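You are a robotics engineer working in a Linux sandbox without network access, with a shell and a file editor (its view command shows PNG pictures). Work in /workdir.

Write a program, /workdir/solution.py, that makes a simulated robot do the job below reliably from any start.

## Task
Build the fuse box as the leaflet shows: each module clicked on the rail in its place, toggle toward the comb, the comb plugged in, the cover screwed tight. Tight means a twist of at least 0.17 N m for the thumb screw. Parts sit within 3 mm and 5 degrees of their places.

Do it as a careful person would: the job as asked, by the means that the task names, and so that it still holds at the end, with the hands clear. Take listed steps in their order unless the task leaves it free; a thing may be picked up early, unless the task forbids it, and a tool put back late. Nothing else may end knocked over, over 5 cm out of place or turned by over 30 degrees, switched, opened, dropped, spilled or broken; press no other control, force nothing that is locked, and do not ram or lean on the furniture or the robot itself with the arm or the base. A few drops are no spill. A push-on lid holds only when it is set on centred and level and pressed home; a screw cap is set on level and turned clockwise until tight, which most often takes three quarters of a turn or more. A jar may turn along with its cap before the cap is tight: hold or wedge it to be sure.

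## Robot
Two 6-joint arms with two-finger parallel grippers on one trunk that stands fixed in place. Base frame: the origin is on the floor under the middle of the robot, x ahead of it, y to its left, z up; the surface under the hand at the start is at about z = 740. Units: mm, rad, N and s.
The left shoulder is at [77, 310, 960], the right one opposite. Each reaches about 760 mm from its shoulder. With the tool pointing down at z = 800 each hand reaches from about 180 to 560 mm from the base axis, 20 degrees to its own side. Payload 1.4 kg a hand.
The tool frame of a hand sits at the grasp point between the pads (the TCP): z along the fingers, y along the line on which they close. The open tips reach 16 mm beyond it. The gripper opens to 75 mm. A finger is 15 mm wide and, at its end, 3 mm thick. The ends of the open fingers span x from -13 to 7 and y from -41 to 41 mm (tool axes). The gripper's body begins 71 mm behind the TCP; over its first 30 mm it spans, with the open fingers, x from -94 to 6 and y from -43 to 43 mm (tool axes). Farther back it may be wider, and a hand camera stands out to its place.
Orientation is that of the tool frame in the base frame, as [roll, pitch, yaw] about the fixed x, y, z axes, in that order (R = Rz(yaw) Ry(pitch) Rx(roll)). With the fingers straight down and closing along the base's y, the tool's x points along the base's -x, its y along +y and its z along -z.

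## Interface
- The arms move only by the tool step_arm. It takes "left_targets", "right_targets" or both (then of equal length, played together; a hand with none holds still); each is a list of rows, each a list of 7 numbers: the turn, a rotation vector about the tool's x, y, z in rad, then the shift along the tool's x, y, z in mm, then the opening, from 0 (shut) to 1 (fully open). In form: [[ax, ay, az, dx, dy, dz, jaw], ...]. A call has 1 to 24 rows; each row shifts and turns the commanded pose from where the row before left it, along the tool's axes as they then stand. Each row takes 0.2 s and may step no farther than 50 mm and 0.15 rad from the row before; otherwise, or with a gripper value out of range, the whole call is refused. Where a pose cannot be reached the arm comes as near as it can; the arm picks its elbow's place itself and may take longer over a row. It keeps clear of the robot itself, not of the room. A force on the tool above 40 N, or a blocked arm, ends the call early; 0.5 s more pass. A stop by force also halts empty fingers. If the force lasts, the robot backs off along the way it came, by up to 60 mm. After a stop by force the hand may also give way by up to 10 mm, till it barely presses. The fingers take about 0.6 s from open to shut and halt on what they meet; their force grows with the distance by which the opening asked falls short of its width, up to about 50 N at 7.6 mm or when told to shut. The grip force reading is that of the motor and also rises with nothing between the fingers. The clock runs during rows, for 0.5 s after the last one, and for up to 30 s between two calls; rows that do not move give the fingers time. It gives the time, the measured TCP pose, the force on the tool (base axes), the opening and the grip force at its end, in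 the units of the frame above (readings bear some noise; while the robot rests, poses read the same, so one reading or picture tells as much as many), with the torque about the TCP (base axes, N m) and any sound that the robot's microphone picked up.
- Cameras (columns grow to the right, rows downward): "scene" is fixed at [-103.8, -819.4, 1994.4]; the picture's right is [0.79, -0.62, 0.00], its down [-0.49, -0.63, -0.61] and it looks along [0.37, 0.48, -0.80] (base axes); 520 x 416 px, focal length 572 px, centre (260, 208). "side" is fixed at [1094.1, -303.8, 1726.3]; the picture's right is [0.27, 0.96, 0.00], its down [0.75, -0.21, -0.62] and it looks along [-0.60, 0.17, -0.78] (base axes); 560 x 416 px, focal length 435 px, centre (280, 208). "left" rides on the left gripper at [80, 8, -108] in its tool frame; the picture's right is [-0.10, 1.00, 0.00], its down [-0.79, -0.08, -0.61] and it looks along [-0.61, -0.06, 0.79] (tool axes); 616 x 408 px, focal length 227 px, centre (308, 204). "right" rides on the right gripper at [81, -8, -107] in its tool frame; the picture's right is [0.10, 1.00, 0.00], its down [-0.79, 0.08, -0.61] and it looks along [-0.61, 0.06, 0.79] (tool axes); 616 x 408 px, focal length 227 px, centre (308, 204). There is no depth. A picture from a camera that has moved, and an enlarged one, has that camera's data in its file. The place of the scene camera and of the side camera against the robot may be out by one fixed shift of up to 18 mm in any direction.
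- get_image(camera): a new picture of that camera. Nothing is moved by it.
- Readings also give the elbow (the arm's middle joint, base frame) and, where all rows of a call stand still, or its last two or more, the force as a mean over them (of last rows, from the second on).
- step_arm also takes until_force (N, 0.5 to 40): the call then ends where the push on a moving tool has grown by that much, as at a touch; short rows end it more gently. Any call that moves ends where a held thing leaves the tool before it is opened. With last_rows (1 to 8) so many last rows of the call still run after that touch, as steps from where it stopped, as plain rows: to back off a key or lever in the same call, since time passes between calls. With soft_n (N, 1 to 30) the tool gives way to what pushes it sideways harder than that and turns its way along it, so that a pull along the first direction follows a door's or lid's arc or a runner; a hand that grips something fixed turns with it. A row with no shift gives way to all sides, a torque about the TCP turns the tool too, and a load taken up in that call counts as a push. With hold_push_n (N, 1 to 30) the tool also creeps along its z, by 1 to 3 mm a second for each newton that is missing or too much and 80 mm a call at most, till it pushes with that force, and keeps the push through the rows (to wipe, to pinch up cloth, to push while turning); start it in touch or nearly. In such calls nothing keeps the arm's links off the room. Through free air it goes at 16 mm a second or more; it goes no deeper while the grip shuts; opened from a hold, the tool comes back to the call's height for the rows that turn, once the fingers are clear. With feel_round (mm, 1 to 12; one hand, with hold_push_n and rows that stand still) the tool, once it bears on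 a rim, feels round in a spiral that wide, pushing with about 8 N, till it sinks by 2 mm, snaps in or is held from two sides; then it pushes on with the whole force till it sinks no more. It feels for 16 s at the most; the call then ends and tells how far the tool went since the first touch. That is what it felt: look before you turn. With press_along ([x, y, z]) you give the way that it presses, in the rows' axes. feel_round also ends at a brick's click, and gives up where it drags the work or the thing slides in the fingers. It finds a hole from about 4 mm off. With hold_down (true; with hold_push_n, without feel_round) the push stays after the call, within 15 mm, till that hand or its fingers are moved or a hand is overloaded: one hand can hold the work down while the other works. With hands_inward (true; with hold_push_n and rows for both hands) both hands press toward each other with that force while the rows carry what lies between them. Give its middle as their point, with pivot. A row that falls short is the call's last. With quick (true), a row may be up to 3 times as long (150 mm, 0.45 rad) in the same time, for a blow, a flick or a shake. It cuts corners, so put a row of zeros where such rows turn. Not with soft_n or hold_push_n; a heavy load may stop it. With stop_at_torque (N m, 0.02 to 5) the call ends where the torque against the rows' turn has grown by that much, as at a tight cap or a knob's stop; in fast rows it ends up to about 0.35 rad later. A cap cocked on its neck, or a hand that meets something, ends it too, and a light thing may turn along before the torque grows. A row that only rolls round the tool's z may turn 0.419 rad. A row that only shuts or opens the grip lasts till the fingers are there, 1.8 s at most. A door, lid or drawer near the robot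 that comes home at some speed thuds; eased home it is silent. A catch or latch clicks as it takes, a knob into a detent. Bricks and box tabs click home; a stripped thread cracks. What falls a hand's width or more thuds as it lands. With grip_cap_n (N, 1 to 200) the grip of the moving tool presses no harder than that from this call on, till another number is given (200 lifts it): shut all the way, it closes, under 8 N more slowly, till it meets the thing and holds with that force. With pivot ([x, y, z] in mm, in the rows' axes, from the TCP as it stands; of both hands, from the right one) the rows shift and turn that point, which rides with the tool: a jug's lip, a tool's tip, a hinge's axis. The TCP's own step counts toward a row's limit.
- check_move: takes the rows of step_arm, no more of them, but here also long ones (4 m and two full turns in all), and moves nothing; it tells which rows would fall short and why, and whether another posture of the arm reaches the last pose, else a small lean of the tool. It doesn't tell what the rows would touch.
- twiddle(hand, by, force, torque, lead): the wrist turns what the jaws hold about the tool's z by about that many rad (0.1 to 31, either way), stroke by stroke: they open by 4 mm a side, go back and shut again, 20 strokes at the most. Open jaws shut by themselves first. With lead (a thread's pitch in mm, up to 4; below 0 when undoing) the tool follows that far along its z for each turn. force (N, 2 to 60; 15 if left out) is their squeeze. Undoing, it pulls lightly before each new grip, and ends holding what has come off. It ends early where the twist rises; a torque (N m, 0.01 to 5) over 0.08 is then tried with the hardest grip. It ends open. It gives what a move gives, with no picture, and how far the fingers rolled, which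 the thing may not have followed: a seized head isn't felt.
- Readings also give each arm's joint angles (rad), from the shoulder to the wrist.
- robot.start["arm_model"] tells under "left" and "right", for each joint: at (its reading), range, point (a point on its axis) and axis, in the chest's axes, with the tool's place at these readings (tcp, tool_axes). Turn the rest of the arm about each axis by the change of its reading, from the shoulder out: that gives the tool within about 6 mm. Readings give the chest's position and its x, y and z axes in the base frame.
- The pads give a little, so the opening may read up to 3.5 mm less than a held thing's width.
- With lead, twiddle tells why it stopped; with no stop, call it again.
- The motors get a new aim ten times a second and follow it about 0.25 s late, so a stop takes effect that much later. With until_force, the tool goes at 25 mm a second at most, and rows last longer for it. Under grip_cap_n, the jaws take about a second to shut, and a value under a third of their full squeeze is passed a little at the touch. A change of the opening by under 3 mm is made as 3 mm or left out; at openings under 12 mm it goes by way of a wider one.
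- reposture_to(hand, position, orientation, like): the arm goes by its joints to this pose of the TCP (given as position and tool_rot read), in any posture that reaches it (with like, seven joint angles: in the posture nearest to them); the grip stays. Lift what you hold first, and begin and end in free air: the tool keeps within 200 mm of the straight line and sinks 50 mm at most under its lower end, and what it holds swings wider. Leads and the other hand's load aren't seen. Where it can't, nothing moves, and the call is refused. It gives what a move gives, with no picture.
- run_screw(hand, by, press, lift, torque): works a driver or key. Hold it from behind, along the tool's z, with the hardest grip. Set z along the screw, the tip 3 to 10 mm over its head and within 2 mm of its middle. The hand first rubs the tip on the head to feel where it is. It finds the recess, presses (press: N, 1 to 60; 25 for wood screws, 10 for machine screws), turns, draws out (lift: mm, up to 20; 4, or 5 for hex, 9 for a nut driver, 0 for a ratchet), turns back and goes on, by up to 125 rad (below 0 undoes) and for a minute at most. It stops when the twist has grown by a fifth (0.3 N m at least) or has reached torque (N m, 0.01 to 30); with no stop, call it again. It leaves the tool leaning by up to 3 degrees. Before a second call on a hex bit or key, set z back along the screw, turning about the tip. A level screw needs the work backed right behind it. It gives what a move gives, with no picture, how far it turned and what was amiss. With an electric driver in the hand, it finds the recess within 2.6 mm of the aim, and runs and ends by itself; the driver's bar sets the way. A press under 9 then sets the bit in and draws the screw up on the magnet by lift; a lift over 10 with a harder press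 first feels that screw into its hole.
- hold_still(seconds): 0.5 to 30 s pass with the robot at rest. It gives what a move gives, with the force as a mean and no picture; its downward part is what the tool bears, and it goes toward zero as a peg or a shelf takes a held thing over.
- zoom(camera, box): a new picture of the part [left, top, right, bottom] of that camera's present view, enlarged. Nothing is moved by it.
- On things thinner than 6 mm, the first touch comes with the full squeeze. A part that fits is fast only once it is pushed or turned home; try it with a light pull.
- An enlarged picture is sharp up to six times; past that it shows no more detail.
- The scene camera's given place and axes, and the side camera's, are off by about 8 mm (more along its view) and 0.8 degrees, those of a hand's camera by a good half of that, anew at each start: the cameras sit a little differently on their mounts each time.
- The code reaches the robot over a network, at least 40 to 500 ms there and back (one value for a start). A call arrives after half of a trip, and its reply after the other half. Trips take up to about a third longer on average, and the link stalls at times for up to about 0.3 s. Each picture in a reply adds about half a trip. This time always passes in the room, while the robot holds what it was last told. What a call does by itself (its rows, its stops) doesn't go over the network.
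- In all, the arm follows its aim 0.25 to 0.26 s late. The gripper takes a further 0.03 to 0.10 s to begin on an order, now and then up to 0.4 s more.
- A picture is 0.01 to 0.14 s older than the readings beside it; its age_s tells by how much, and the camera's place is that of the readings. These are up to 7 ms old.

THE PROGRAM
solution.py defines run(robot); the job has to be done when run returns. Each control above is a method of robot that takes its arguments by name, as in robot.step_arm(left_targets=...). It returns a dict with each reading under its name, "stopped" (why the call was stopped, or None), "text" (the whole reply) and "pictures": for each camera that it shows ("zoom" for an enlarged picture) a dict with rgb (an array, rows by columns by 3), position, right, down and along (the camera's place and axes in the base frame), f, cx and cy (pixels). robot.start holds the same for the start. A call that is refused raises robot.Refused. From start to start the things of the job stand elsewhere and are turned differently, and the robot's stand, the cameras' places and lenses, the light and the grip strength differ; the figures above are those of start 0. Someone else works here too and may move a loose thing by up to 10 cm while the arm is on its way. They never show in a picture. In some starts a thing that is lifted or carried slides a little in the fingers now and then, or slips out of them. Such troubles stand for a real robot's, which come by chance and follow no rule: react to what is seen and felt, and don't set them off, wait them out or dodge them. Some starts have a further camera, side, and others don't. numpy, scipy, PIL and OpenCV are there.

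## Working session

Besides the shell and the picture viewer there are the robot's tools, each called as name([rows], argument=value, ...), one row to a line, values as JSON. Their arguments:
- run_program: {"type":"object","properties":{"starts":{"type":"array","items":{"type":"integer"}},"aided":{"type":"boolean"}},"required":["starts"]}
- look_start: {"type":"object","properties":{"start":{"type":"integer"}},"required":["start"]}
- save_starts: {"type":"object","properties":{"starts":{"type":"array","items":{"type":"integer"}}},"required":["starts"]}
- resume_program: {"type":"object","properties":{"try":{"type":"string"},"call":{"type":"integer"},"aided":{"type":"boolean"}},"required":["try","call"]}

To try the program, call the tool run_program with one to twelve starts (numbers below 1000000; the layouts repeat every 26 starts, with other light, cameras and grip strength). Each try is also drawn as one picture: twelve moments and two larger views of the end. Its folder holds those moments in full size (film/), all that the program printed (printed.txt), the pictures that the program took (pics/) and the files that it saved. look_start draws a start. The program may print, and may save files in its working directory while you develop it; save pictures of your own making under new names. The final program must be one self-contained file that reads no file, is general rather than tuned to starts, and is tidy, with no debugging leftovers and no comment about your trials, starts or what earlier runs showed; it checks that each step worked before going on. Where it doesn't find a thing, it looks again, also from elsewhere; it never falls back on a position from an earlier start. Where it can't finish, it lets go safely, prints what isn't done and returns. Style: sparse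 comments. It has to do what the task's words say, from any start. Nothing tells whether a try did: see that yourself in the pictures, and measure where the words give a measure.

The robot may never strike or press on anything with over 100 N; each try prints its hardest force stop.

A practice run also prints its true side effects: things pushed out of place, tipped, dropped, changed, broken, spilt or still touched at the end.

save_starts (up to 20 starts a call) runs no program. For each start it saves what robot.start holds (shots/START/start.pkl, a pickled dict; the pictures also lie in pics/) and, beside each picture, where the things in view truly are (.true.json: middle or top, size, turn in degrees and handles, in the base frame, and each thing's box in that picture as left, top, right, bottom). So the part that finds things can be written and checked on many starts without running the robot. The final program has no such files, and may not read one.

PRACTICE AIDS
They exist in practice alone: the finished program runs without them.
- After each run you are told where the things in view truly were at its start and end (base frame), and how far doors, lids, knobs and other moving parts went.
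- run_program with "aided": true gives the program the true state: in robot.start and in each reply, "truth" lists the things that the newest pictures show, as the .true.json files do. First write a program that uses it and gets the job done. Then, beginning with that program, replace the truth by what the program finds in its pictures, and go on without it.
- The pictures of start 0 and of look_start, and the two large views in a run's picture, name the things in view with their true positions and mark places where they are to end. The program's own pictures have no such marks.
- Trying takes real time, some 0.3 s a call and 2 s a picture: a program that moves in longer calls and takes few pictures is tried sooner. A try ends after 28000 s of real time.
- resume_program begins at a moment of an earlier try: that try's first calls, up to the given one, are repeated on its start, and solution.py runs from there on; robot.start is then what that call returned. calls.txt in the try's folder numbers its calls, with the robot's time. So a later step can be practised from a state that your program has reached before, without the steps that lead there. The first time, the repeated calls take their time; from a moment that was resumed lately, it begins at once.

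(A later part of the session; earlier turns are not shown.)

```bash
cd /workdir/w; cat src/a_geom.py src/b_shape.py
```

```text
import collections
import copy
import itertools
import math

import cv2
import numpy as np
from scipy.spatial import ConvexHull
from scipy.spatial.transform import Rotation

TABLE = 740.0
X, Y, Z = np.eye(3)
DEG = math.pi / 180


# ---------------------------------------------------------------- rigid poses

def unit(v):
    v = np.asarray(v, float)
    return v / max(np.linalg.norm(v), 1e-12)


def rot(vector):
    return cv2.Rodrigues(np.asarray(vector, float))[0]


def rotvec(R):
    return Rotation.from_matrix(R[:3, :3]).as_rotvec()


def pose(p=(0, 0, 0), R=None):
    T = np.eye(4)
    T[:3, 3] = p
    if R is not None:
        T[:3, :3] = R
    return T


def inv(T):
    return pose(-T[:3, :3].T @ T[:3, 3], T[:3, :3].T)


def apply(T, points):
    return np.asarray(points, float) @ T[:3, :3].T + T[:3, 3]


def shift(x=0.0, y=0.0, z=0.0):
    return pose((x, y, z))


def turn(vector, about=(0, 0, 0)):
    R = rot(vector)
    about = np.asarray(about, float)
    return pose(about - R @ about, R)


def gap(A, B):
    """Distance and angle between two poses."""
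    cos = (np.sum(A[:3, :3] * B[:3, :3]) - 1) / 2
    return float(np.linalg.norm(A[:3, 3] - B[:3, 3])), math.acos(min(1.0, max(-1.0, cos)))


def blend(A, B, t):
    R = rot(t * rotvec(B[:3, :3] @ A[:3, :3].T)) @ A[:3, :3]
    return pose((1 - t) * A[:3, 3] + t * B[:3, 3], R)


def angle_between(a, b):
    return math.acos(min(1.0, max(-1.0, float(unit(a) @ unit(b)))))


def swing(a, b):
    """The smallest rotation that takes direction a to direction b."""
    axis = np.cross(a, b)
    if np.linalg.norm(axis) < 1e-9:
        axis = np.cross(a, X if abs(a[0]) < 0.9 else Y)
    return rot(unit(axis) * angle_between(a, b))


def wrap(a):
    return (a + math.pi) % (2 * math.pi) - math.pi


def heading(v):
    return math.atan2(v[1], v[0])


def tool_pose(p, along, closing):
    z = unit(along)
    y = unit(closing - z * (z @ closing))
    return pose(p, np.column_stack([np.cross(y, z), y, z]))


def pointing(p, facing, tilt, roll):
    """The tool pointing down, rolled, and then tilted toward a heading (degrees)."""
    R = rot(Z * facing * DEG) @ rot(-Y * tilt * DEG) @ rot(Z * roll * DEG)
    return pose(p, R @ Kinematics.DOWN)


# ---------------------------------------------------------------- kinematics

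class Kinematics:
    """Closed-form model of one arm. Angles are counted from the posture with
    the upper arm upright, the forearm ahead and the tool pointing down."""

    REST = np.array([0, 0, 1, 1, 1, 0]) * math.pi / 2
    AXES = np.array([Z, Y, Y, Y, X, Z])
    DOWN = np.diag([-1.0, 1.0, -1.0])
    REAL = [0, 1, 3, 4, 5, 6]

    def __init__(self, model, chest):
        T = np.eye(4)
        points, axes = [], []
        for k, j in enumerate(self.REAL):
            axis, point = unit(model["axis"][j]), np.array(model["point"][j])
            points.append(apply(T, point) + chest)
            axes.append(T[:3, :3] @ axis)
            T = T @ turn(axis * (self.REST[k] - model["at"][j]), point)
        self.points = np.array(points)
        self.sign = np.sign(np.sum(np.array(axes) * self.AXES, axis=1))
        self.tcp = apply(T, model["tcp"]) + chest
        ends = (np.array(model["range"])[self.REAL] - self.REST[:, None]) * self.sign[:, None]
        self.low, self.high = ends.min(axis=1), ends.max(axis=1)
        p = self.points
        self.wrist = np.array([p[5, 0], p[5, 1], p[4, 2]])
        self.upper = p[2, 2] - p[1, 2]
        self.fore = math.hypot(p[3, 0] - p[2, 0], p[3, 2] - p[2, 2])
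        self.bend = math.atan2(p[3, 0] - p[2, 0], p[3, 2] - p[2, 2])
        self.low[2] = max(self.low[2], 0.14 - self.bend)

    def angles(self, readings):
        return (np.array(readings)[self.REAL] - self.REST) * self.sign

    def readings(self, q):
        return np.insert(q * self.sign + self.REST, 2, 0.0).tolist()

    def chain(self, q):
        """Joint places, joint axes and the tool pose."""
        R, p = np.eye(3), np.zeros(3)
        points, axes = np.empty((6, 3)), np.empty((6, 3))
        for k in range(6):
            points[k], axes[k] = R @ self.points[k] + p, R @ self.AXES[k]
            R = R @ rot(self.AXES[k] * q[k])
            p = points[k] - R @ self.points[k]
        return points, axes, pose(R @ self.tcp + p, R @ self.DOWN)

    def forward(self, q):
        return self.chain(q)[2]

    def jacobian(self, q):
        points, axes, T = self.chain(q)
        return np.vstack([np.cross(axes, T[:3, 3] - points).T, axes.T])

    def clamp(self, q):
        return np.clip(q, self.low + 0.004, self.high - 0.004)

    def inverse(self, T, offset=0.0):
        """Joint angles for tool poses (one or many), and how far they are inside the arm's limits."""
        R = T[..., :3, :3] * self.DOWN.diagonal()
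        base = self.points[0]
        x, y, z = np.moveaxis(T[..., :3, 3] + R @ (self.wrist - self.tcp) - base * [1, 1, 0], -1, 0)
        yaw = np.arctan2(y, x)
        c, s = np.cos(yaw), np.sin(yaw)
        across = c[..., None] * R[..., 1, :] - s[..., None] * R[..., 0, :]
        lean = np.arcsin(np.clip(-across[..., 2], -1, 1))
        pitch = np.arctan2(c * R[..., 0, 2] + s * R[..., 1, 2], R[..., 2, 2])
        roll = np.arctan2(across[..., 0], across[..., 1])
        drop = self.points[3, 2] - self.wrist[2]
        r = np.hypot(x, y) + drop * np.sin(pitch) - (self.points[1, 0] - base[0])
        h = z + drop * np.cos(pitch) - self.points[1, 2]
        d = np.hypot(r, h)
        elbow = np.arccos(np.clip((d * d - self.upper ** 2 - self.fore ** 2) / (2 * self.upper * self.fore), -1, 1))
        shoulder = np.arctan2(r, h) - np.arctan2(self.fore * np.sin(elbow), self.upper + self.fore * np.cos(elbow))
        hand = wrap(pitch - shoulder - elbow + self.bend + 1.5) - 1.5
        q = np.stack([yaw, shoulder, elbow - self.bend, hand, lean, roll], axis=-1)
        inside = np.minimum(q - offset - self.low, self.high - q + offset).min(axis=-1)
        return q, np.minimum(inside, (self.upper + self.fore - d) / 120)

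    def reach(self, T, offset=0.0):
        """Joint angles for a tool pose; just out of reach, the tool leans until the arm gets there."""
        out = unit((T[:3, 3] - self.points[0]) * [1, 1, 0])
        tries = np.array([T] + [turn(np.cross(out, Z) * deg * DEG, T[:3, 3]) @ T for deg in np.arange(0.5, 30, 0.5)])
        q, inside = self.inverse(tries, offset)
        k = np.argmax(np.minimum(inside, 0.012))
        return np.clip(q[k] - offset, self.low, self.high) + offset
from a_geom import *

# ---------------------------------------------------------------- solid models

# Paint: chroma (red-green, yellow-blue), the share of it left in glare, and the range of brightness.
PAINTS = {
    "white": (-0.08, -0.09, -0.2, 45, 999),
    "black": (-0.07, -0.12, -0.2, 0, 160),
    "steel": (0.0, 0.0, 0.0, 0, 999),
    "wood": (0.10, 0.27, 0.5, 25, 999),
    "blue": (-0.23, -0.52, 0.3, 30, 999),
    "green": (-0.56, 0.27, 0.3, 30, 999),
    "red": (0.72, 0.36, 0.5, 40, 999),
    "orange": (0.40, 0.53, 0.65, 40, 999),
    "yellow": (0.13, 0.68, 0.5, 40, 999),
    "copper": (0.46, 0.46, 0.6, 25, 999),
    "any": (0.0, 0.0, 0.0, 0, 999),
}
PAINT = {name: k for k, name in enumerate(PAINTS)}
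PAINT_TABLE = np.array(list(PAINTS.values()), np.float32)
ANY = PAINT["any"]


def chroma(rgb):
    r, g, b = rgb[..., 0], rgb[..., 1], rgb[..., 2]
    top = np.maximum(np.maximum(r, g), b)
    return (r - g) / (top + 20), ((r + g) / 2 - b) / (top + 20), top


def likeness(rgb, paint):
    """How well colours agree with paints, from 0 to 1."""
    u, v, top = chroma(rgb)
    pu, pv, least, low, high = np.moveaxis(PAINT_TABLE[paint], -1, 0)
    share = np.clip((u * pu + v * pv) / (pu * pu + pv * pv + 1e-6), least, 1.25)
    off = ((u - share * pu) ** 2 + (v - share * pv) ** 2) / 0.11 ** 2
    off = off + (np.maximum(np.maximum(low - top, top - high), 0) / 30) ** 2
    glare = np.where((top > 245) & (high > 245), 0.5, 0.0)
    return np.where(paint == ANY, 1.0, np.maximum(1 / (1 + off * off), glare))


class Solid:
    """A convex piece. Flat marks are seen but not bumped into; plain pieces show no edges."""

    def __init__(self, corners, paint, flat=False, plain=False):
        self.corners = np.array(corners, float)
        self.paint, self.flat, self.plain = PAINT[paint], flat, plain
        hull = ConvexHull(self.corners)
        faces = hull.equations
        self.planes = faces[np.sort(np.unique(np.round(faces, 4) + 0.0, axis=0, return_index=True)[1])]
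        self.edges = []
        for i, others in enumerate(hull.neighbors):
            for k, j in enumerate(others):
                if i < j and faces[i, :3] @ faces[j, :3] < 0.99999 and not plain:
                    a, b = self.corners[np.delete(hull.simplices[i], k)]
                    self.edges.append((a, b, faces[i, :3], faces[j, :3]))


def block(x, y, z, paint, **kind):
    x, y, z = (np.array([-v, v]) if np.isscalar(v) else v for v in (x, y, z))
    return Solid(list(itertools.product(x, y, z)), paint, **kind)


def drum(a, b, radius, paint, **kind):
    a, b = np.array(a, float), np.array(b, float)
    sides = 12 if radius < 6 else 20
    t = np.arange(sides) * 2 * math.pi / sides
    ring = np.column_stack([np.cos(t), np.sin(t), 0 * t]) * radius * 3 / (2 + math.cos(math.pi / sides))
    ring = ring @ swing(Z, unit(b - a)).T
    return Solid(np.vstack([a + ring, b + ring]), paint, **kind)


def spot(p, normal, radius, paint):
    return drum(np.array(p) - 0.6 * normal, np.array(p) + 0.04 * normal, radius, paint, flat=True)


def label(x, y, z, paint):
    return block(x, y, (z - 0.6, z + 0.04), paint, flat=True)


def frame(x, y, inner_x, inner_y, z, paint):
    return [block(x, (y[0], inner_y[0]), z, paint), block(x, (inner_y[1], y[1]), z, paint),
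            block((x[0], inner_x[0]), inner_y, z, paint), block((inner_x[1], x[1]), inner_y, z, paint)]


def span(middle, width):
    return middle - width / 2, middle + width / 2


class Shape:
    """A union of convex solids."""

    def __init__(self, solids):
        self.solids = solids
        self.planes = np.vstack([s.planes for s in solids])
        counts = [len(s.planes) for s in solids]
        self.first = np.cumsum([0] + counts[:-1])
        self.owner = np.repeat(np.arange(len(solids)), counts)
        self.paints = np.array([s.paint for s in solids])
        self.edges = np.array([e for s in solids for e in s.edges]).reshape(-1, 4, 3)
        self.corners = np.vstack([s.corners for s in solids if not s.flat])
        self.low, self.high = self.corners.min(axis=0), self.corners.max(axis=0)
        self.middle = (self.low + self.high) / 2
        self.radius = float(np.linalg.norm(self.corners - self.middle, axis=1).max())
        self.bulk = Shape([s for s in solids if not s.flat]) if any(s.flat for s in solids) else self
        self._skin = None

    def cast(self, eye, rays, swell=0.0, faces=False):
        """Inverse depth of the first hit of each ray (0 for none), with its paint and normal if asked."""
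        away = swell - self.planes[:, 3] - self.planes[:, :3] @ eye
        away[np.abs(away) < 1e-3] = 1e-3
        w = (self.planes[:, :3] / away[:, None]).astype(np.float32) @ rays.T.astype(np.float32)
        back = (away > 0)[:, None]
        entries = np.where(back, np.float32(1e6), w)
        near = np.minimum.reduceat(entries, self.first, axis=0)
        far = np.maximum.reduceat(np.where(back, w, np.float32(0)), self.first, axis=0)
        near = np.where(near > np.maximum(far, 0), near, 0)
        solid = near.argmax(axis=0)
        depth = near[solid, np.arange(len(rays))]
        if not faces:
            return depth
        plane = ((entries == depth) & (self.owner[:, None] == solid)).argmax(axis=0)
        return depth, np.where(depth > 0, self.paints[solid], -1), self.planes[plane, :3]

    def distance(self, points, enough):
        """A lower bound of the signed distance of points from the shape, up to what is enough."""
        out, bulk = np.full(len(points), float(enough)), self.bulk
        near = np.all((points > self.low - enough) & (points < self.high + enough), axis=1)
        if near.any():
            d = bulk.planes[:, :3].astype(np.float32) @ points[near].T.astype(np.float32) + bulk.planes[:, 3:].astype(np.float32)
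            out[near] = np.minimum(np.maximum.reduceat(d, bulk.first, axis=0).min(axis=0), enough)
        return out

    @property
    def skin(self):
        """Points along all edges."""
        if self._skin is None:
            step = max(5.0, self.radius / 14)
            points = np.vstack([np.linspace(a, b, int(np.linalg.norm(b - a) / step) + 2) for a, b, _, _ in self.bulk.edges])
            self._skin = points[np.unique(np.round(points / 2.5), axis=0, return_index=True)[1]]
        return self._skin


def clearance(bodies, others, enough=25.0):
    """The least distance between two sets of placed shapes."""
    least = enough
    for (shape, T, *_), (other, U, *_) in itertools.product(bodies, others):
        M = inv(U) @ T
        middle = apply(M, shape.middle)
        if np.linalg.norm(middle - np.clip(middle, other.low, other.high)) < shape.radius + least:
            least = min(other.distance(apply(M, shape.skin), least).min(), shape.distance(apply(inv(M), other.skin), least).min())
    return least
```

```bash
cd /workdir/w; cat src/c_models.py src/d_fit.py
```

```text
from b_shape import *

# ---------------------------------------------------------------- the things of the job
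# Each is modelled as it sits in the finished box: x along the rail, y toward the bars, z up.

FLOOR, SEAT, RAIL_Y, RAIL_TOP, PITCH = 21.0, 23.0, -12.0, 28.5, 18.0
WALL_TOP, POST_X, POST_TOP = 43.0, 110.0, 89.0
SOCKET_X, SOCKET_Y, SOCKET_TOP = 46.0, 58.0, 29.5
SHOULDER, NOSE, PIN_Y, PIN = 50.0, 72.0, -32.0, 9.6
COVER_TOP, RIB_TOP, RIBS_Y = 54.5, 71.5, (-51.2, 27.2)
BOARD = 12.0
RATINGS = ("orange", "blue", "blue", "yellow", "yellow", "red")


def box_shape():
    s = [block(150, 105, (0, 17.5), "wood"), block(127, 82, (17.5, FLOOR), "white", plain=True),
         block(85, span(RAIL_Y, 35), (FLOOR, RAIL_TOP), "steel")]
    s += frame((-130, 130), (-85, 85), (-127, 127), (-82, 82), (17.5, WALL_TOP), "white")
    for e in (-1, 1):
        s += [drum((e * POST_X, 0, FLOOR), (e * POST_X, 0, POST_TOP), 8.1, "white"),
              spot((e * POST_X, 0, POST_TOP), Z, 2.7, "black"),
              block(span(e * 76.4, 7.5), span(RAIL_Y, 30), (RAIL_TOP, 42.7), "black"),
              block(span(e * SOCKET_X, 70.8), span(SOCKET_Y, 12.8), (FLOOR - 0.5, FLOOR + 0.1), "any", flat=True, plain=True)]
        s += frame(span(e * SOCKET_X, 77), span(SOCKET_Y, 19), span(e * SOCKET_X, 70.8), span(SOCKET_Y, 12.8),
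                   (FLOOR, SOCKET_TOP), "white")
    s += [label(span((k - 1.5) * PITCH, 17), span(38.2, 15), FLOOR, c) for k, c in enumerate(RATINGS)]
    return Shape(s)


def module_shape(width, colour):
    w, hole = width / 2, (width - 17.5) / 2
    return Shape([block(w, 41, (7.4, SHOULDER), "white"), block(w, (-41, -17.9), (0, 7.4), "white"),
                  block(w, (17.9, 41), (0, 7.4), "white"), block(w - 0.2, 22.4, (SHOULDER, NOSE), colour),
                  block(w - 3.4, (-14.2, -7.5), (NOSE, 79.2), "black"), label(w - 1.8, (-17, 1), NOSE, "black"),
                  spot((hole, PIN_Y, SHOULDER), Z, 3.1, "black"), spot((hole, -PIN_Y, SHOULDER), Z, 3.0, "steel")])


def bar_shape(colour):
    s = [block(35, 5.95, (0, 28), colour)]
    for x in (np.arange(6) - 2.5) * 11.1:
        s += [spot((x, 0, 28), Z, 3.0, "any")] + [spot((x, e * 5.95, 18.6), e * Y, 2.5, "black") for e in (-1, 1)]
    return Shape(s)


def comb_shape():
    pins = [drum((k * PITCH, 0, 0.2), (k * PITCH, 0, PIN), 1.7, "copper") for k in range(-3, 4)]
    return Shape([block(60.8, (-14.2, 3.8), (PIN, 12), "copper"), block(60.8, (-14.2, -7.6), (12, 24), "black")] + pins)


def cover_shape():
    s = frame((-134, 134), (-89, 89), (-131, 131), (-86, 86), (0, COVER_TOP), "white")
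    s += frame((-131, 131), (-86, 86), (-72.9, 72.9), span(RAIL_Y, 46.6), (COVER_TOP - 3, COVER_TOP), "white")
    s += [block(72.5, span(y, 6.2), (COVER_TOP, RIB_TOP - 0.5), "white") for y in RIBS_Y]
    s += [spot((e * POST_X, 0, COVER_TOP), Z, 3.2, "black") for e in (-1, 1)]
    sign = [(-100, 47.5), (-70, 47.5), (-85, 73.3)]
    s.append(Solid([(x, y, COVER_TOP + z) for x, y in sign for z in (-0.6, 0.04)], "yellow", flat=True))
    return Shape(s)


BOX, COMB, COVER = box_shape(), comb_shape(), cover_shape()
MODULE = module_shape(35.4, "white")
BREAKERS = {colour: module_shape(17.5, colour) for colour in RATINGS}
BARS = {colour: bar_shape(colour) for colour in ("blue", "green")}
SCREW = Shape([drum((0, 0, 18), (0, 0, 29.8), 12.2, "black"), drum((0, 0, 0), (0, 0, 18), 2.2, "steel")])

BREAKER_BOARD = Shape([block(105, 145, (0, BOARD), "wood")] + [block(span(x, 4), span(22, 70), (12, 18), "wood") for x in (-76.5, -34)])
COVER_BOARD = Shape([block(140, 145, (0, BOARD), "wood"), block((-97, -85), (3, 133), (12, 28), "wood")]
                    + [drum((-100, y, 12), (-100, y, 28), 8, "wood") for y in (-60, -120)]
                    + [block((-107, -103), span(y, 12), (12, 24), "wood") for y in (37, 91)])

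FINGER_LEVELS = ((16, 4.5, -3, 0.4, 2.6), (14, 6.5, -5.2, 0, 2.9), (-13.3, 6.9, -30.3, 0.7, 7.5),
                 (-45, 6.6, -60, 2.9, 21), (-63, 7, -93, 3, 23))
FINGERS = {}


def fingers(width, wider=None):
    """Both fingers at an opening, or all the room that they take between two openings, in the tool frame."""
    key = shut, wide = round(width * 2) / 4, round(min(75, width if wider is None else wider) * 2) / 4
    if key not in FINGERS:
        rings = [[(x, y, z) for x in (front, back) for y in (inner + shut, outer + max(shut, wide))]
                 for z, front, back, inner, outer in FINGER_LEVELS]
        FINGERS[key] = Shape([Solid(np.array(a + b) * [1, e, 1], "black") for a, b in zip(rings, rings[1:]) for e in (-1, 1)])
    return FINGERS[key]


PALM = Shape([block((-94, 9), 52, (-84, -58), "black"), drum((-44, 0, -84), (-44, 0, -200), 34, "black")])
HAND = Shape(PALM.solids + [block((0, 104), 30, (-140, -100), "black")])
FOREARM = Shape([drum((0, 0, -20), (0, 0, 275), 48, "white")])
WRIST = Shape([drum((0, 0, -20), (0, 0, 90), 46, "black")])
BACKDROP = Shape([block((785, 900), 1200, (TABLE, 1300), "any")])
TRUNK = Shape([block((-100, 182), 432, (780, 880), "black"), block((-100, 60), 70, (880, 1600), "black")]
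              + [block((0, 135), span(y, 130), (880, 1030), "black") for y in (-300, 300)])
from b_shape import *

# ---------------------------------------------------------------- pictures and model fitting

class Guess:
    """A pose under estimation, with its prior. Without a spread it is held fixed."""

    def __init__(self, T, mm=None, deg=None, about=(0, 0, 0)):
        self.T, self.prior, self.about = T.copy(), T.copy(), np.array(about, float)
        self.weight = None
        if mm is not None:
            spread = np.concatenate([np.broadcast_to(mm, 3), np.broadcast_to(deg, 3) * DEG])
            self.weight = np.diag(1 / spread ** 2)

    def centre(self):
        return apply(self.T, self.about)

    def offset(self):
        return np.concatenate([self.centre() - apply(self.prior, self.about), rotvec(self.T[:3, :3] @ self.prior[:3, :3].T)])

    def nudge(self, d):
        self.T = shift(*d[:3]) @ turn(d[3:], self.centre()) @ self.T


def camera_pose(picture):
    R = np.column_stack([picture["right"], picture["down"], picture["along"]]).astype(float)
    u, _, vt = np.linalg.svd(R)
    return pose(picture["position"], u @ vt)


def find_blobs(image, paint):
    u, v, top = chroma(image)
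    if paint in ("black", "white"):
        small = cv2.resize(image, None, fx=0.25, fy=0.25, interpolation=cv2.INTER_AREA).clip(0, 255).astype(np.uint8)
        around = cv2.resize(cv2.medianBlur(small, 41), image.shape[1::-1]).astype(np.float32) + 10
        if paint == "black":
            masks = [(top < share * around.max(axis=2)) & (v < tint) for share, tint in ((0.6, 0.12), (0.8, 0.02))]
        else:
            masks = [(image[..., 2] > share * around[..., 2]) & (np.hypot(u, v) < 0.13) for share in (1.0, 1.3)]
    else:
        pu, pv = PAINTS[paint][:2]
        size = math.hypot(pu, pv)
        share, off = (u * pu + v * pv) / size ** 2, np.abs(u * pv - v * pu) / size
        masks = [(share > least) & (off < 0.04 + 0.14 * share) & (top > 45) for least in (0.55, 0.75)]
    found = []
    for mask in masks:
        mask = cv2.morphologyEx(mask.astype(np.uint8), cv2.MORPH_CLOSE, np.ones((3, 3)))
        _, _, stats, middles = cv2.connectedComponentsWithStats(cv2.morphologyEx(mask, cv2.MORPH_OPEN, np.ones((2, 2))))
        found += [(2 * middle, 4.0 * area) for middle, area in zip(middles[1:], stats[1:, 4]) if area > 10]
    return found


class View:
    """A picture with the estimate of the pose that it was taken from."""

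    def __init__(self, picture, eye, gains=1.0):
        self.f, self.c = float(picture["f"]), np.array([picture["cx"], picture["cy"]]) - 0.5
        self.rgb = np.asarray(picture["rgb"])
        self.size = np.array(self.rgb.shape[1::-1])
        self.eye, self.riders = eye, []
        self.balance(gains)

    def balance(self, gains):
        self.gains, self._levels, self._blobs = np.float32(gains), [], {}

    def blobs(self, paint):
        """Patches of a paint: the middle and the area of each, in pixels."""
        if paint not in self._blobs:
            self._blobs[paint] = find_blobs(self.level(1).astype(np.float32), paint)
        return self._blobs[paint]

    def level(self, k):
        if not self._levels:
            raw = self.rgb.astype(np.float32)
            glare = np.clip((raw.min(axis=2, keepdims=True) - 215) / 30, 0, 1)
            raw *= self.gains + glare * (1 - self.gains)
            self._levels.append(cv2.convertScaleAbs(cv2.GaussianBlur(raw, (0, 0), 0.6)))
        while len(self._levels) <= k:
            self._levels.append(cv2.pyrDown(self._levels[-1]))
        return self._levels[k]

    def sample(self, uv, k=0):
        flat = (uv / 2 ** k).reshape(len(uv), -1, 2).astype(np.float32)
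        out = cv2.remap(self.level(k), flat, None, cv2.INTER_LINEAR, borderMode=cv2.BORDER_REPLICATE)
        return out.reshape(*uv.shape[:-1], 3).astype(np.float32)

    def pixels(self, local):
        return local[..., :2] / np.maximum(local[..., 2:], 1e-3) * self.f + self.c

    def project(self, points):
        return self.pixels(apply(inv(self.eye.T), points))

    def rays(self, uv):
        uv = np.asarray(uv, float)
        return np.concatenate([(uv - self.c) / self.f, np.ones((*uv.shape[:-1], 1))], axis=-1)

    def on_level(self, uv, height):
        d = self.rays(uv) @ self.eye.T[:3, :3].T
        return self.eye.T[:3, 3] + d * (height - self.eye.T[2, 3]) / np.minimum(d[..., 2:], -1e-3)

    def scale(self, point):
        """Pixels per mm at a point."""
        return self.f / max(apply(inv(self.eye.T), point)[2], 40.0)

    def inside(self, uv, border=3):
        return np.all((uv > border) & (uv < self.size - 1 - border), axis=-1)

    def hidden(self, local, others):
        """Which points (camera frame) lie behind other shapes."""
        out = np.zeros(len(local), bool)
        if not len(local):
            return out
        C = inv(self.eye.T)
        directions = local / np.linalg.norm(local, axis=1, keepdims=True)
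        for shape, T, swell in self.riders + [(s, C @ T, w) for s, T, w in others]:
            middle = apply(T, shape.middle)
            reach, radius = np.linalg.norm(middle), shape.radius + 2 * swell
            near = ~out
            if reach > radius:
                near &= directions @ middle > math.sqrt(reach ** 2 - radius ** 2)
            if near.any():
                back = inv(T)
                out[near] = shape.bulk.cast(back[:3, 3], local[near] @ back[:3, :3].T, swell) > 1
        return out


class Outline:
    """The points of a shape's edges that a view should show, with the paints on both sides."""

    def __init__(self, view, shape, T, others=(), k=0, most=260):
        M = inv(view.eye.T) @ T
        back = inv(M)
        eye = back[:3, 3]
        a, b, n1, n2 = np.moveaxis(shape.edges, 1, 0)
        front1, front2 = np.sum((eye - a) * n1, axis=1) > 0, np.sum((eye - a) * n2, axis=1) > 0
        smooth = np.sum(n1 * n2, axis=1) > 0.8
        index = np.flatnonzero(np.where(smooth, front1 ^ front2, front1 | front2))
        a, b = a[index], b[index]
        depth = np.maximum(apply(M, (a + b) / 2)[:, 2], 90)
        length = np.linalg.norm((b - a) @ M[:2, :3].T, axis=1) * view.f / depth
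        ends = np.cumsum(length)
        at = np.arange(0.5, ends[-1], max(3.0 * 2 ** k, ends[-1] / (2.2 * most)))
        which = np.searchsorted(ends, at)
        share = 1 - (ends[which] - at) / length[which]
        points = a[which] + share[:, None] * (b - a)[which]
        local = apply(M, points)
        keep = np.flatnonzero((local[:, 2] > 30) & view.inside(view.pixels(local)))
        self.wanted = 0
        if len(keep):
            keep = keep[shape.cast(eye, points[keep] - eye) < 1 + 0.35 / local[keep, 2]]
            self.wanted = len(keep)
            keep = keep[~view.hidden(local[keep], others)]
        self.count = 0
        if not len(keep):
            return
        uv = view.pixels(local[keep])
        along = view.pixels(local[keep] + 1e-3 * (b - a)[which[keep]] @ M[:3, :3].T) - uv
        normal = along[:, ::-1] * [1, -1] / (np.linalg.norm(along, axis=1, keepdims=True) + 1e-12)
        side = 2.0 * 2 ** k * normal
        _, paint, faces = shape.cast(eye, view.rays(np.vstack([uv - side, uv + side])) @ back[:3, :3].T, faces=True)
        paint, faces = paint.reshape(2, -1), faces.reshape(2, -1, 3)
        same = paint[0] == paint[1]
        good = ~same | ((np.sum(faces[0] * faces[1], axis=1) < 0.75) & (paint[0] >= 0))
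        self.shown = len(keep) / self.wanted
        keep = keep[good]
        self.count = len(keep)
        self.points, self.uv, self.normal, self.paint = points[keep], uv[good], normal[good], paint[:, good]
        self.edge, self.share = index[which[keep]], share[keep]
        lit = (faces[1] - faces[0])[good] @ T[2, :3]
        self.lighter = np.where(same[good] & (np.abs(lit) > 0.6), np.sign(lit), 0)
        black = (self.paint == PAINT["black"]).astype(int)
        self.lighter = np.where(same[good], self.lighter, black[0] - black[1])

    def measure(self, view, k, reach):
        """Edges found along each normal: their offsets in pixels and how well each fits."""
        step = 2 ** k
        s = np.arange(-reach - 2, reach + 3) * step
        line = self.uv[:, None] + s[None, :, None] * self.normal[:, None]
        along = 1.3 * step * (self.normal[:, ::-1] * [1, -1])[:, None]
        before, on, after = view.sample(line - along, k), view.sample(line, k), view.sample(line + along, k)
        colour = (before + on + after) / 3
        rise = colour[:, 2:] - colour[:, :-2]
        noise = 5 + 0.045 * colour[:, 1:-1].mean(axis=2)
        across = np.sqrt(np.mean(rise ** 2, axis=2) + 2 * np.var(rise, axis=2))
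        lengthwise = np.sqrt(np.mean((after - before)[:, 2:-2] ** 2, axis=2))
        left, mid, right = across[:, :-2], across[:, 1:-1], across[:, 2:]
        self.offsets = s[2:-2] + step * np.clip(0.5 * (left - right) / np.minimum(left - 2 * mid + right, -1e-3), -0.5, 0.5)
        fit = ((mid >= left) & (mid > right)) * mid ** 2 / (mid ** 2 + noise[:, 1:-1] ** 2 + 2 * lengthwise ** 2)
        fit *= np.where(rise[:, 1:-1].sum(axis=2) * self.lighter[:, None] < 0, 0.35, 1.0)
        sides = colour[:, :-4], colour[:, 4:]
        for own, other in ((0, 1), (1, 0)):
            paint = np.where(self.paint[own] < 0, ANY, self.paint[own])[:, None]
            fit *= 0.2 + 0.8 * likeness(sides[own], paint)
            tinted = (self.paint[other] != self.paint[own])[:, None] & (PAINT_TABLE[paint, 2] > 0)
            fit *= np.where(tinted, 1 - 0.5 * likeness(sides[other], paint), 1.0)
        self.fits = fit * view.inside(line[:, 2:-2], 1)

    def score(self, width=1.2):
        return float(np.max(self.fits * np.exp(-0.5 * (self.offsets / width) ** 2), axis=1).mean())


def edge_slopes(view, outline, world):
    """Change of each edge offset (pixels) with a shift of its point in the base frame."""
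    local = apply(inv(view.eye.T), world)
    n = outline.normal
    slope = np.column_stack([n, -np.sum(n * local[:, :2], axis=1) / local[:, 2]]) * view.f / local[:, 2:]
    return slope @ view.eye.T[:3, :3].T


def fit(sights, mm, least=0.0):
    """Adjusts the poses of shapes and cameras so that model edges meet picture edges.

    sights: (view, shape, guess, shapes in the way); mm: how far off the edges may be at first."""
    free = list({id(g): g for view, _, guess, _ in sights for g in (guess, view.eye) if g.weight is not None}.values())
    column = {id(g): slice(6 * i, 6 * i + 6) for i, g in enumerate(free)}
    scales = [view.scale(apply(guess.T, shape.middle)) for view, shape, guess, _ in sights]
    information = np.zeros((6 * len(free),) * 2)
    while True:
        last = mm * max(scales) < 3.5 or mm <= least
        terms = []
        for (view, shape, guess, others), scale in zip(sights, scales):
            pixels = max(mm * scale, 2.0)
            k = int(np.clip(math.ceil(math.log2(pixels / 9)), 0, 2))
            outline = Outline(view, shape, guess.T, others, k)
            if outline.count < 4:
                continue
            outline.measure(view, k, min(14, math.ceil(pixels / 2 ** k) + 1))
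            world = apply(guess.T, outline.points)
            slope = edge_slopes(view, outline, world)
            J = np.zeros((outline.count, 6 * len(free)))
            for g, sign in ((guess, 1), (view.eye, -1)):
                if g.weight is not None:
                    J[:, column[id(g)]] = sign * np.hstack([slope, np.cross(world - g.centre(), slope)])
            terms.append((outline, J, pixels, 2 ** k))
        prior, pull = np.zeros_like(information), np.zeros(6 * len(free))
        for g in free:
            prior[column[id(g)], column[id(g)]] = g.weight
            pull[column[id(g)]] = -g.weight @ g.offset()
        d = np.zeros(6 * len(free))
        for share in (0.6, 0.6, 0.45, 0.45, 0.33, 0.33, 0.25, 0.25):
            information, target = prior.copy(), pull.copy()
            for outline, J, pixels, step in terms:
                width = max(share * pixels, 0.6 * step)
                w = outline.fits * np.exp(-0.5 * ((outline.offsets - (J @ d)[:, None]) / width) ** 2)
                total = w.sum(axis=1) + 1e-9
                weight = total / (total + 0.2) / (2 * width + 0.3) ** 2
                information += J.T @ (J * weight[:, None])
                target += J.T @ (weight * (w * outline.offsets).sum(axis=1) / total)
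            d = np.linalg.solve(information, target)
        for g in free:
            g.nudge(d[column[id(g)]])
        if last:
            break
        mm *= 0.45
    if free:
        covariance = np.linalg.inv(information)
        for g in free:
            g.covariance = covariance[column[id(g)], column[id(g)]]


def agreement(view, shape, T, others=()):
    """How well a view shows a shape at a pose (0 to 1), and on how many edge points that rests."""
    outline = Outline(view, shape, T, others)
    if outline.count < 6:
        return 0.0, 0
    outline.measure(view, 0, 3)
    return outline.score(max(1.1, 0.35 * view.scale(apply(T, shape.middle)))), outline.count


class Finder:
    """Slides shapes over a picture, to find poses that are too far off for fitting."""

    BINS = 8

    def __init__(self, view, shape, middle, mm):
        scale = view.scale(middle)
        self.view, self.shape, self.mm = view, shape, mm
        self.k = k = int(np.clip(round(math.log2(scale * np.clip(max(shape.radius / 24, mm / 25), 0.9, 4.5))), 0, 3))
        image, pad = view.level(k), (1.5 * shape.radius + mm) * scale / 2 ** k + 8
        centre, size = view.project(middle) / 2 ** k, np.array(image.shape[1::-1])
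        self.corner = np.clip(centre - pad, 0, size - 8).astype(int)
        (left, top), (right, bottom) = self.corner, np.clip(centre + pad, self.corner + 8, size).astype(int)
        self.image = image[top:bottom, left:right].astype(np.float32)
        gx, gy = cv2.Sobel(self.image, -1, 1, 0, scale=0.25), cv2.Sobel(self.image, -1, 0, 1, scale=0.25)
        xx, yy, xy = (gx * gx).mean(axis=2), (gy * gy).mean(axis=2), (gx * gy).mean(axis=2)
        power = xx + yy + (8 + 0.06 * self.image.mean(axis=2)) ** 2
        self.edges = []
        for a in np.arange(self.BINS) * math.pi / self.BINS:
            c, s = math.cos(a), math.sin(a)
            response = ((c * c * xx + s * s * yy + 2 * c * s * xy) / power) ** 3
            self.edges.append(cv2.GaussianBlur(response.astype(np.float32), (0, 0), 0.9))
        self.paints = {}

    def paint_map(self, paint):
        if paint not in self.paints:
            self.paints[paint] = likeness(self.image, np.array(paint)).astype(np.float32)
        return self.paints[paint]

    @staticmethod
    def gather(image, uv, reach, blank):
        """Sum of an image over points, for every shift within reach."""
        low, high = uv.min(axis=0) - reach, uv.max(axis=0) + reach + 1
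        M = np.float32([[1, 0, -low[0]], [0, 1, -low[1]]])
        part = cv2.warpAffine(image, M, tuple(int(v) for v in high - low), flags=cv2.INTER_NEAREST, borderValue=blank)
        windows = np.lib.stride_tricks.sliding_window_view(part, (2 * reach + 1,) * 2)
        at = uv - low - reach
        return windows[at[:, 1], at[:, 0]].sum(axis=0)

    def slide(self, T, others=()):
        """The best score for shifts of a pose on its level, and the pose that gives it."""
        view, shape, step = self.view, self.shape, 2 ** self.k
        outline = Outline(view, shape, T, others, self.k, most=130)
        if outline.count < 8:
            return 0.0, T
        middle = apply(T, shape.middle)
        reach = int(min(60, self.mm * view.scale(middle) / step + 1))
        uv = outline.uv / step - self.corner
        bins = np.round(np.arctan2(outline.normal[:, 1], outline.normal[:, 0]) / math.pi * self.BINS).astype(int) % self.BINS
        cells = np.round(uv).astype(int)
        edges = sum(self.gather(self.edges[b], cells[bins == b], reach, 0.15) for b in np.unique(bins)) / outline.count
        paints = outline.paint.ravel()
        sides = np.round(np.vstack([uv - 2 * outline.normal, uv + 2 * outline.normal])).astype(int)
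        opposite = outline.paint[::-1].ravel()
        colour, total = 0.0, 1e-9
        for paint in np.unique(paints[(paints >= 0) & (paints != ANY)]):
            own, beside = paints == paint, (opposite == paint) & (paints < 0)
            weight = math.sqrt(own.sum())
            agree = self.gather(self.paint_map(paint), sides[own], reach, 0.3) / own.sum()
            if beside.any():
                agree = agree - 0.5 * self.gather(self.paint_map(paint), sides[beside], reach, 0.3) / own.sum()
            colour, total = colour + weight * agree, total + weight
        score = edges * (0.25 + np.maximum(colour / total, 0))
        row, col = np.unravel_index(score.argmax(), score.shape)
        moved = view.on_level(view.project(middle) + (np.array([col, row]) - reach) * step, middle[2])
        return float(score[row, col]), shift(*moved - middle) @ T
```

```bash
cd /workdir/w; cat src/e_arm.py
```

```text
from d_fit import *
from c_models import *

# ---------------------------------------------------------------- arms

def pose_error(goal, T):
    return np.concatenate([goal[:3, 3] - T[:3, 3], rotvec(goal[:3, :3] @ T[:3, :3].T)])


class Trouble(Exception):
    """A step did not work."""


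class Arm:
    """One arm. Its joints are soft and stick, so motor aims lead the wanted angles by the learnt friction."""

    SLACK = np.array([4.0, 1.6, 0.3, 0.6, 2.1, 1.2]) / 1000
    SCATTER = np.array([1.0, 2.5, 6.0, 3.0, 2.0, 2.0]) / 1000
    STIFFNESS = np.array([80.0, 80.0, 80.0, 40.0, 10.0, 10.0])
    CHOICES = [np.flatnonzero(c) for c in itertools.product((0, 1), repeat=6)][1:]

    def __init__(self, robot, name):
        self.robot, self.name, self.sign = robot, name, 1 if name == "left" else -1
        start = robot.start
        self.kin = Kinematics(start["arm_model"][name], np.array(start["chest position"]))
        self.offset, self.slack = np.zeros(6), np.zeros(6)
        self.lead = np.array([[-5, -33, -22, -19, -15, -12], [5, 27, 17, 16, 18, 12]]) / 1000
        self.motors = None
        self.read(start)
        self.aim, self.jaw = self.motors.copy(), self.width
        picture = start["pictures"][name]
        self.lens, self.frame = picture["f"], np.array(np.shape(picture["rgb"])[1::-1], float)
        self.mount = self.told_mount = inv(self.kin.forward(self.motors)) @ camera_pose(picture)
        self.part = self.grasp = self.pinch = None
        self.held_width, self.heard = 0.0, ""
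        self.gains = np.ones(3)

    def read(self, reply):
        n = self.name
        told = pose(reply[n + "_position"], Rotation.from_euler("xyz", reply[n + "_tool_rot"]).as_matrix())
        self.update(told, self.kin.angles(reply[n + "_joint angles"]))
        self.reply, self.width = reply, float(reply[n + "_grip_width"])
        self.heard += "".join(line for line in reply.get("text", "").splitlines() if line.startswith("heard"))
        self.force = np.array(reply.get(n + "_mean force") or reply[n + "_ft_force"], float)

    def update(self, told, q):
        w = np.repeat([1 / 0.2, 1000], 3)
        J = self.kin.jacobian(q) * w[:, None]
        q = q + np.linalg.solve(J.T @ J + 1e6 * np.eye(6), J.T @ (w * pose_error(told, self.kin.forward(q))))
        if self.motors is not None:
            self.slack = np.clip(self.slack - (q - self.motors), -self.SLACK, self.SLACK)
        self.motors = q

    def resync(self, goal=None):
        """After the robot has changed the motor aim by itself: gives it a known one again."""
        aim = self.kin.clamp((self.q if goal is None else self.kin.inverse(goal)[0]) - self.offset)
        T = self.kin.forward(aim)
        try:
            self.read(self.robot.reposture_to(hand=self.name, position=T[:3, 3].tolist(), like=self.kin.readings(aim),
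                                              orientation=Rotation.from_matrix(T[:3, :3]).as_euler("xyz").tolist()))
            self.aim = aim
        except self.robot.Refused as why:
            print("resync refused", why)
            self.aim = self.motors.copy()

    def look(self, points=None, border=12.0, most=4.0):
        """A picture from the hand camera, enlarged to just hold the given points."""
        box = None
        if points is not None:
            local = apply(inv(self.T @ self.mount), points)
            local[:, 2] = np.maximum(local[:, 2], 40)
            uv, pad = local[:, :2] / local[:, 2:] * self.lens + self.frame / 2, border * self.lens / local[:, 2:]
            low, high = np.maximum((uv - pad).min(axis=0), 0), np.minimum((uv + pad).max(axis=0), self.frame)
            share = max(((high - low) / self.frame).max(), 1 / most)
            if share < 0.9:
                corner = np.clip((low + high - share * self.frame) / 2, 0, (1 - share) * self.frame)
                box = [*corner, *(corner + share * self.frame)]
        return self.view(self.picture(box))

    def scan(self):
        """The upper two thirds of the hand camera's view, pieced together from enlarged pictures."""
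        w, h = self.frame / 3
        tiles = [[self.picture([x * w, y * h, (x + 1) * w, (y + 1) * h]) for x in range(3)] for y in range(2)]
        return self.view(dict(tiles[0][0], rgb=np.vstack([np.hstack([tile["rgb"] for tile in row]) for row in tiles])))

    def picture(self, box=None):
        if box is None:
            picture = self.robot.get_image(camera=self.name)["pictures"][self.name]
        else:
            picture = self.robot.zoom(camera=self.name, box=[float(v) for v in box])["pictures"]["zoom"]
        self.update(camera_pose(picture) @ inv(self.told_mount), self.motors)
        return picture

    def view(self, picture):
        view = View(picture, Guess(self.T @ self.mount), self.gains)
        view.arm, view.joints = self, self.motors + self.slack
        view.riders = [(shape, inv(self.mount), 1.2) for shape in (fingers(self.width), PALM)]
        return view

    def aim_view(self, view):
        """Brings an earlier view up to the present calibration."""
        view.eye.T = self.kin.forward(view.joints + self.offset) @ self.mount

    @property
    def q(self):
        return self.motors + self.offset + self.slack

    @property
    def T(self):
        return self.kin.forward(self.q)

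    def send(self, aims, still=0, **options):
        """Plays motor aims, one row or more for each. Returns why the robot stopped them, if it did."""
        rows, ends, at = [], [], self.aim
        before = self.kin.forward(at)
        for aim in list(aims) + [aims[-1] if len(aims) else at] * still:
            aim = self.kin.clamp(aim)
            mm, rad = gap(before, self.kin.forward(aim))
            parts = max(1, math.ceil(max(mm / 45, rad / 0.135)))
            for k in range(1, parts + 1):
                ends.append(at + (aim - at) * k / parts)
                T = self.kin.forward(ends[-1])
                step = inv(before) @ T
                rows.append([float(v) for v in (*rotvec(step), *step[:3, 3], min(1.0, max(0.0, self.jaw / 75)))])
                before = T
            at = aim
        for k in range(0, len(rows), 24):
            reply = self.robot.step_arm(**{self.name + "_targets": rows[k:k + 24]}, **options)
            self.aim = ends[min(k + 24, len(rows)) - 1]
            self.read(reply)
            if reply["stopped"]:
                print("STOP", self.name, reply["stopped"])
                self.resync()
                return reply["stopped"]
        return None

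    def aim_for(self, q, way):
        """Motor aims that bring the joints to q, coming the given ways; a joint with no way rests."""
        lead = np.where(way > 0, self.lead[1], np.where(way < 0, self.lead[0], self.lead.mean(axis=0)))
        return q - self.offset + np.where(way == 0, -self.slack, way * self.SLACK) + lead

    def learn(self, way, before, rate):
        lag, moved = self.aim - self.motors, (self.motors - before) * way > 0.0015
        for j in np.flatnonzero(way):
            k = int(way[j] > 0)
            if moved[j]:
                self.lead[k, j] += rate * np.clip(lag[j] - self.lead[k, j], -0.02, 0.02)
            elif lag[j] * way[j] > self.lead[k, j] * way[j]:
                self.lead[k, j] += np.clip(lag[j] - self.lead[k, j], -0.006, 0.006)

    def follow(self, path, free=True, **options):
        """Runs through joint angles, one row each."""
        here, way, aims, before = self.q, np.zeros(6), [], self.motors
        for k, q in enumerate(path):
            ahead = path[min(k + 2, len(path) - 1)] - here
            turned = np.where(np.abs(ahead) > 0.002, np.sign(ahead), way)
            if not aims:
                aims.append(self.aim_for(here, turned))
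            way, here = turned, q
            aims.append(self.aim_for(q, way))
        stop = self.send(aims, still=1, **options)
        if free and not stop:
            self.learn(way, before, 0.4)
        return stop

    def trim(self, goal, weights, point):
        """One small step toward a pose, by the joints that do it most surely."""
        T = self.T
        error = pose_error(goal @ shift(*point), T @ shift(*point)) * weights
        J = self.kin.jacobian(self.q)
        J[:3] += np.cross(J[3:].T, T[:3, :3] @ point).T
        J *= weights[:, None]
        doubt = np.sum(J * J, axis=0) * self.SCATTER ** 2
        best, step = error @ error, np.zeros(6)
        for joints in self.CHOICES:
            A = J[:, joints]
            d = np.linalg.solve(A.T @ A + 400 * np.eye(len(joints)), A.T @ error)
            cost = np.sum((error - A @ d) ** 2) + doubt[joints].sum()
            if cost < best:
                best, step = cost, np.zeros(6)
                step[joints] = d
        if not step.any():
            return False
        way, before = np.sign(step), self.motors
        self.send([self.aim_for(self.q, way), self.aim_for(self.q + step, way)], still=1)
        self.learn(way, before, 0.7)
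        return True

    def settle(self, goal, across=0.7, height=1.2, deg=0.8, point=(0, 0, 0), tries=5):
        """Trims the pose until a point on the tool is within the tolerances."""
        weights, point = 1 / np.array([across, across, height] + [deg * DEG] * 3), np.array(point, float)
        for _ in range(tries):
            if np.abs(pose_error(goal @ shift(*point), self.T @ shift(*point)) * weights).max() < 1:
                return True
            if not self.trim(goal, weights, point):
                break
        return False

    def line(self, goal, mm=25.0, start=None):
        start = self.T if start is None else start
        far, angle = gap(start, goal)
        n = max(1, math.ceil(max(far / mm, angle / (mm * 0.004))))
        return [self.kin.reach(blend(start, goal, k / n), self.offset) for k in range(1, n + 1)]

    def slide(self, goal, mm=25.0, **options):
        return self.follow(self.line(goal, mm), **options)

    def push(self, force, base):
        """Leans on something with a force (base axes), on top of the given motor aims."""
        return self.send([base + self.kin.jacobian(self.q)[:3].T @ force / self.STIFFNESS / 800], still=2)

    def relax(self):
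        self.send([self.aim_for(self.q, np.zeros(6))], still=1)

    def grip(self, width, **options):
        self.jaw = width
        return self.send([self.aim], **options)

    def find_mount(self):
        """Finds where the camera sits from the outline of the fingers at two openings."""
        hand, shots = Guess(np.eye(4), 5, 0.45, self.told_mount[:3, 3]), []
        for width in (75, 25):
            self.grip(width)
            view = View(self.picture(np.array([1, 1, 2, 2]) / 3 * np.tile(self.frame, 2)), Guess(self.told_mount))
            shots.append((view, fingers(self.width), hand, [(PALM, shift(3, 0, 16), 0)]))
        fit(shots, 14)
        fit(shots, 3)
        self.mount = inv(hand.T) @ self.told_mount
```

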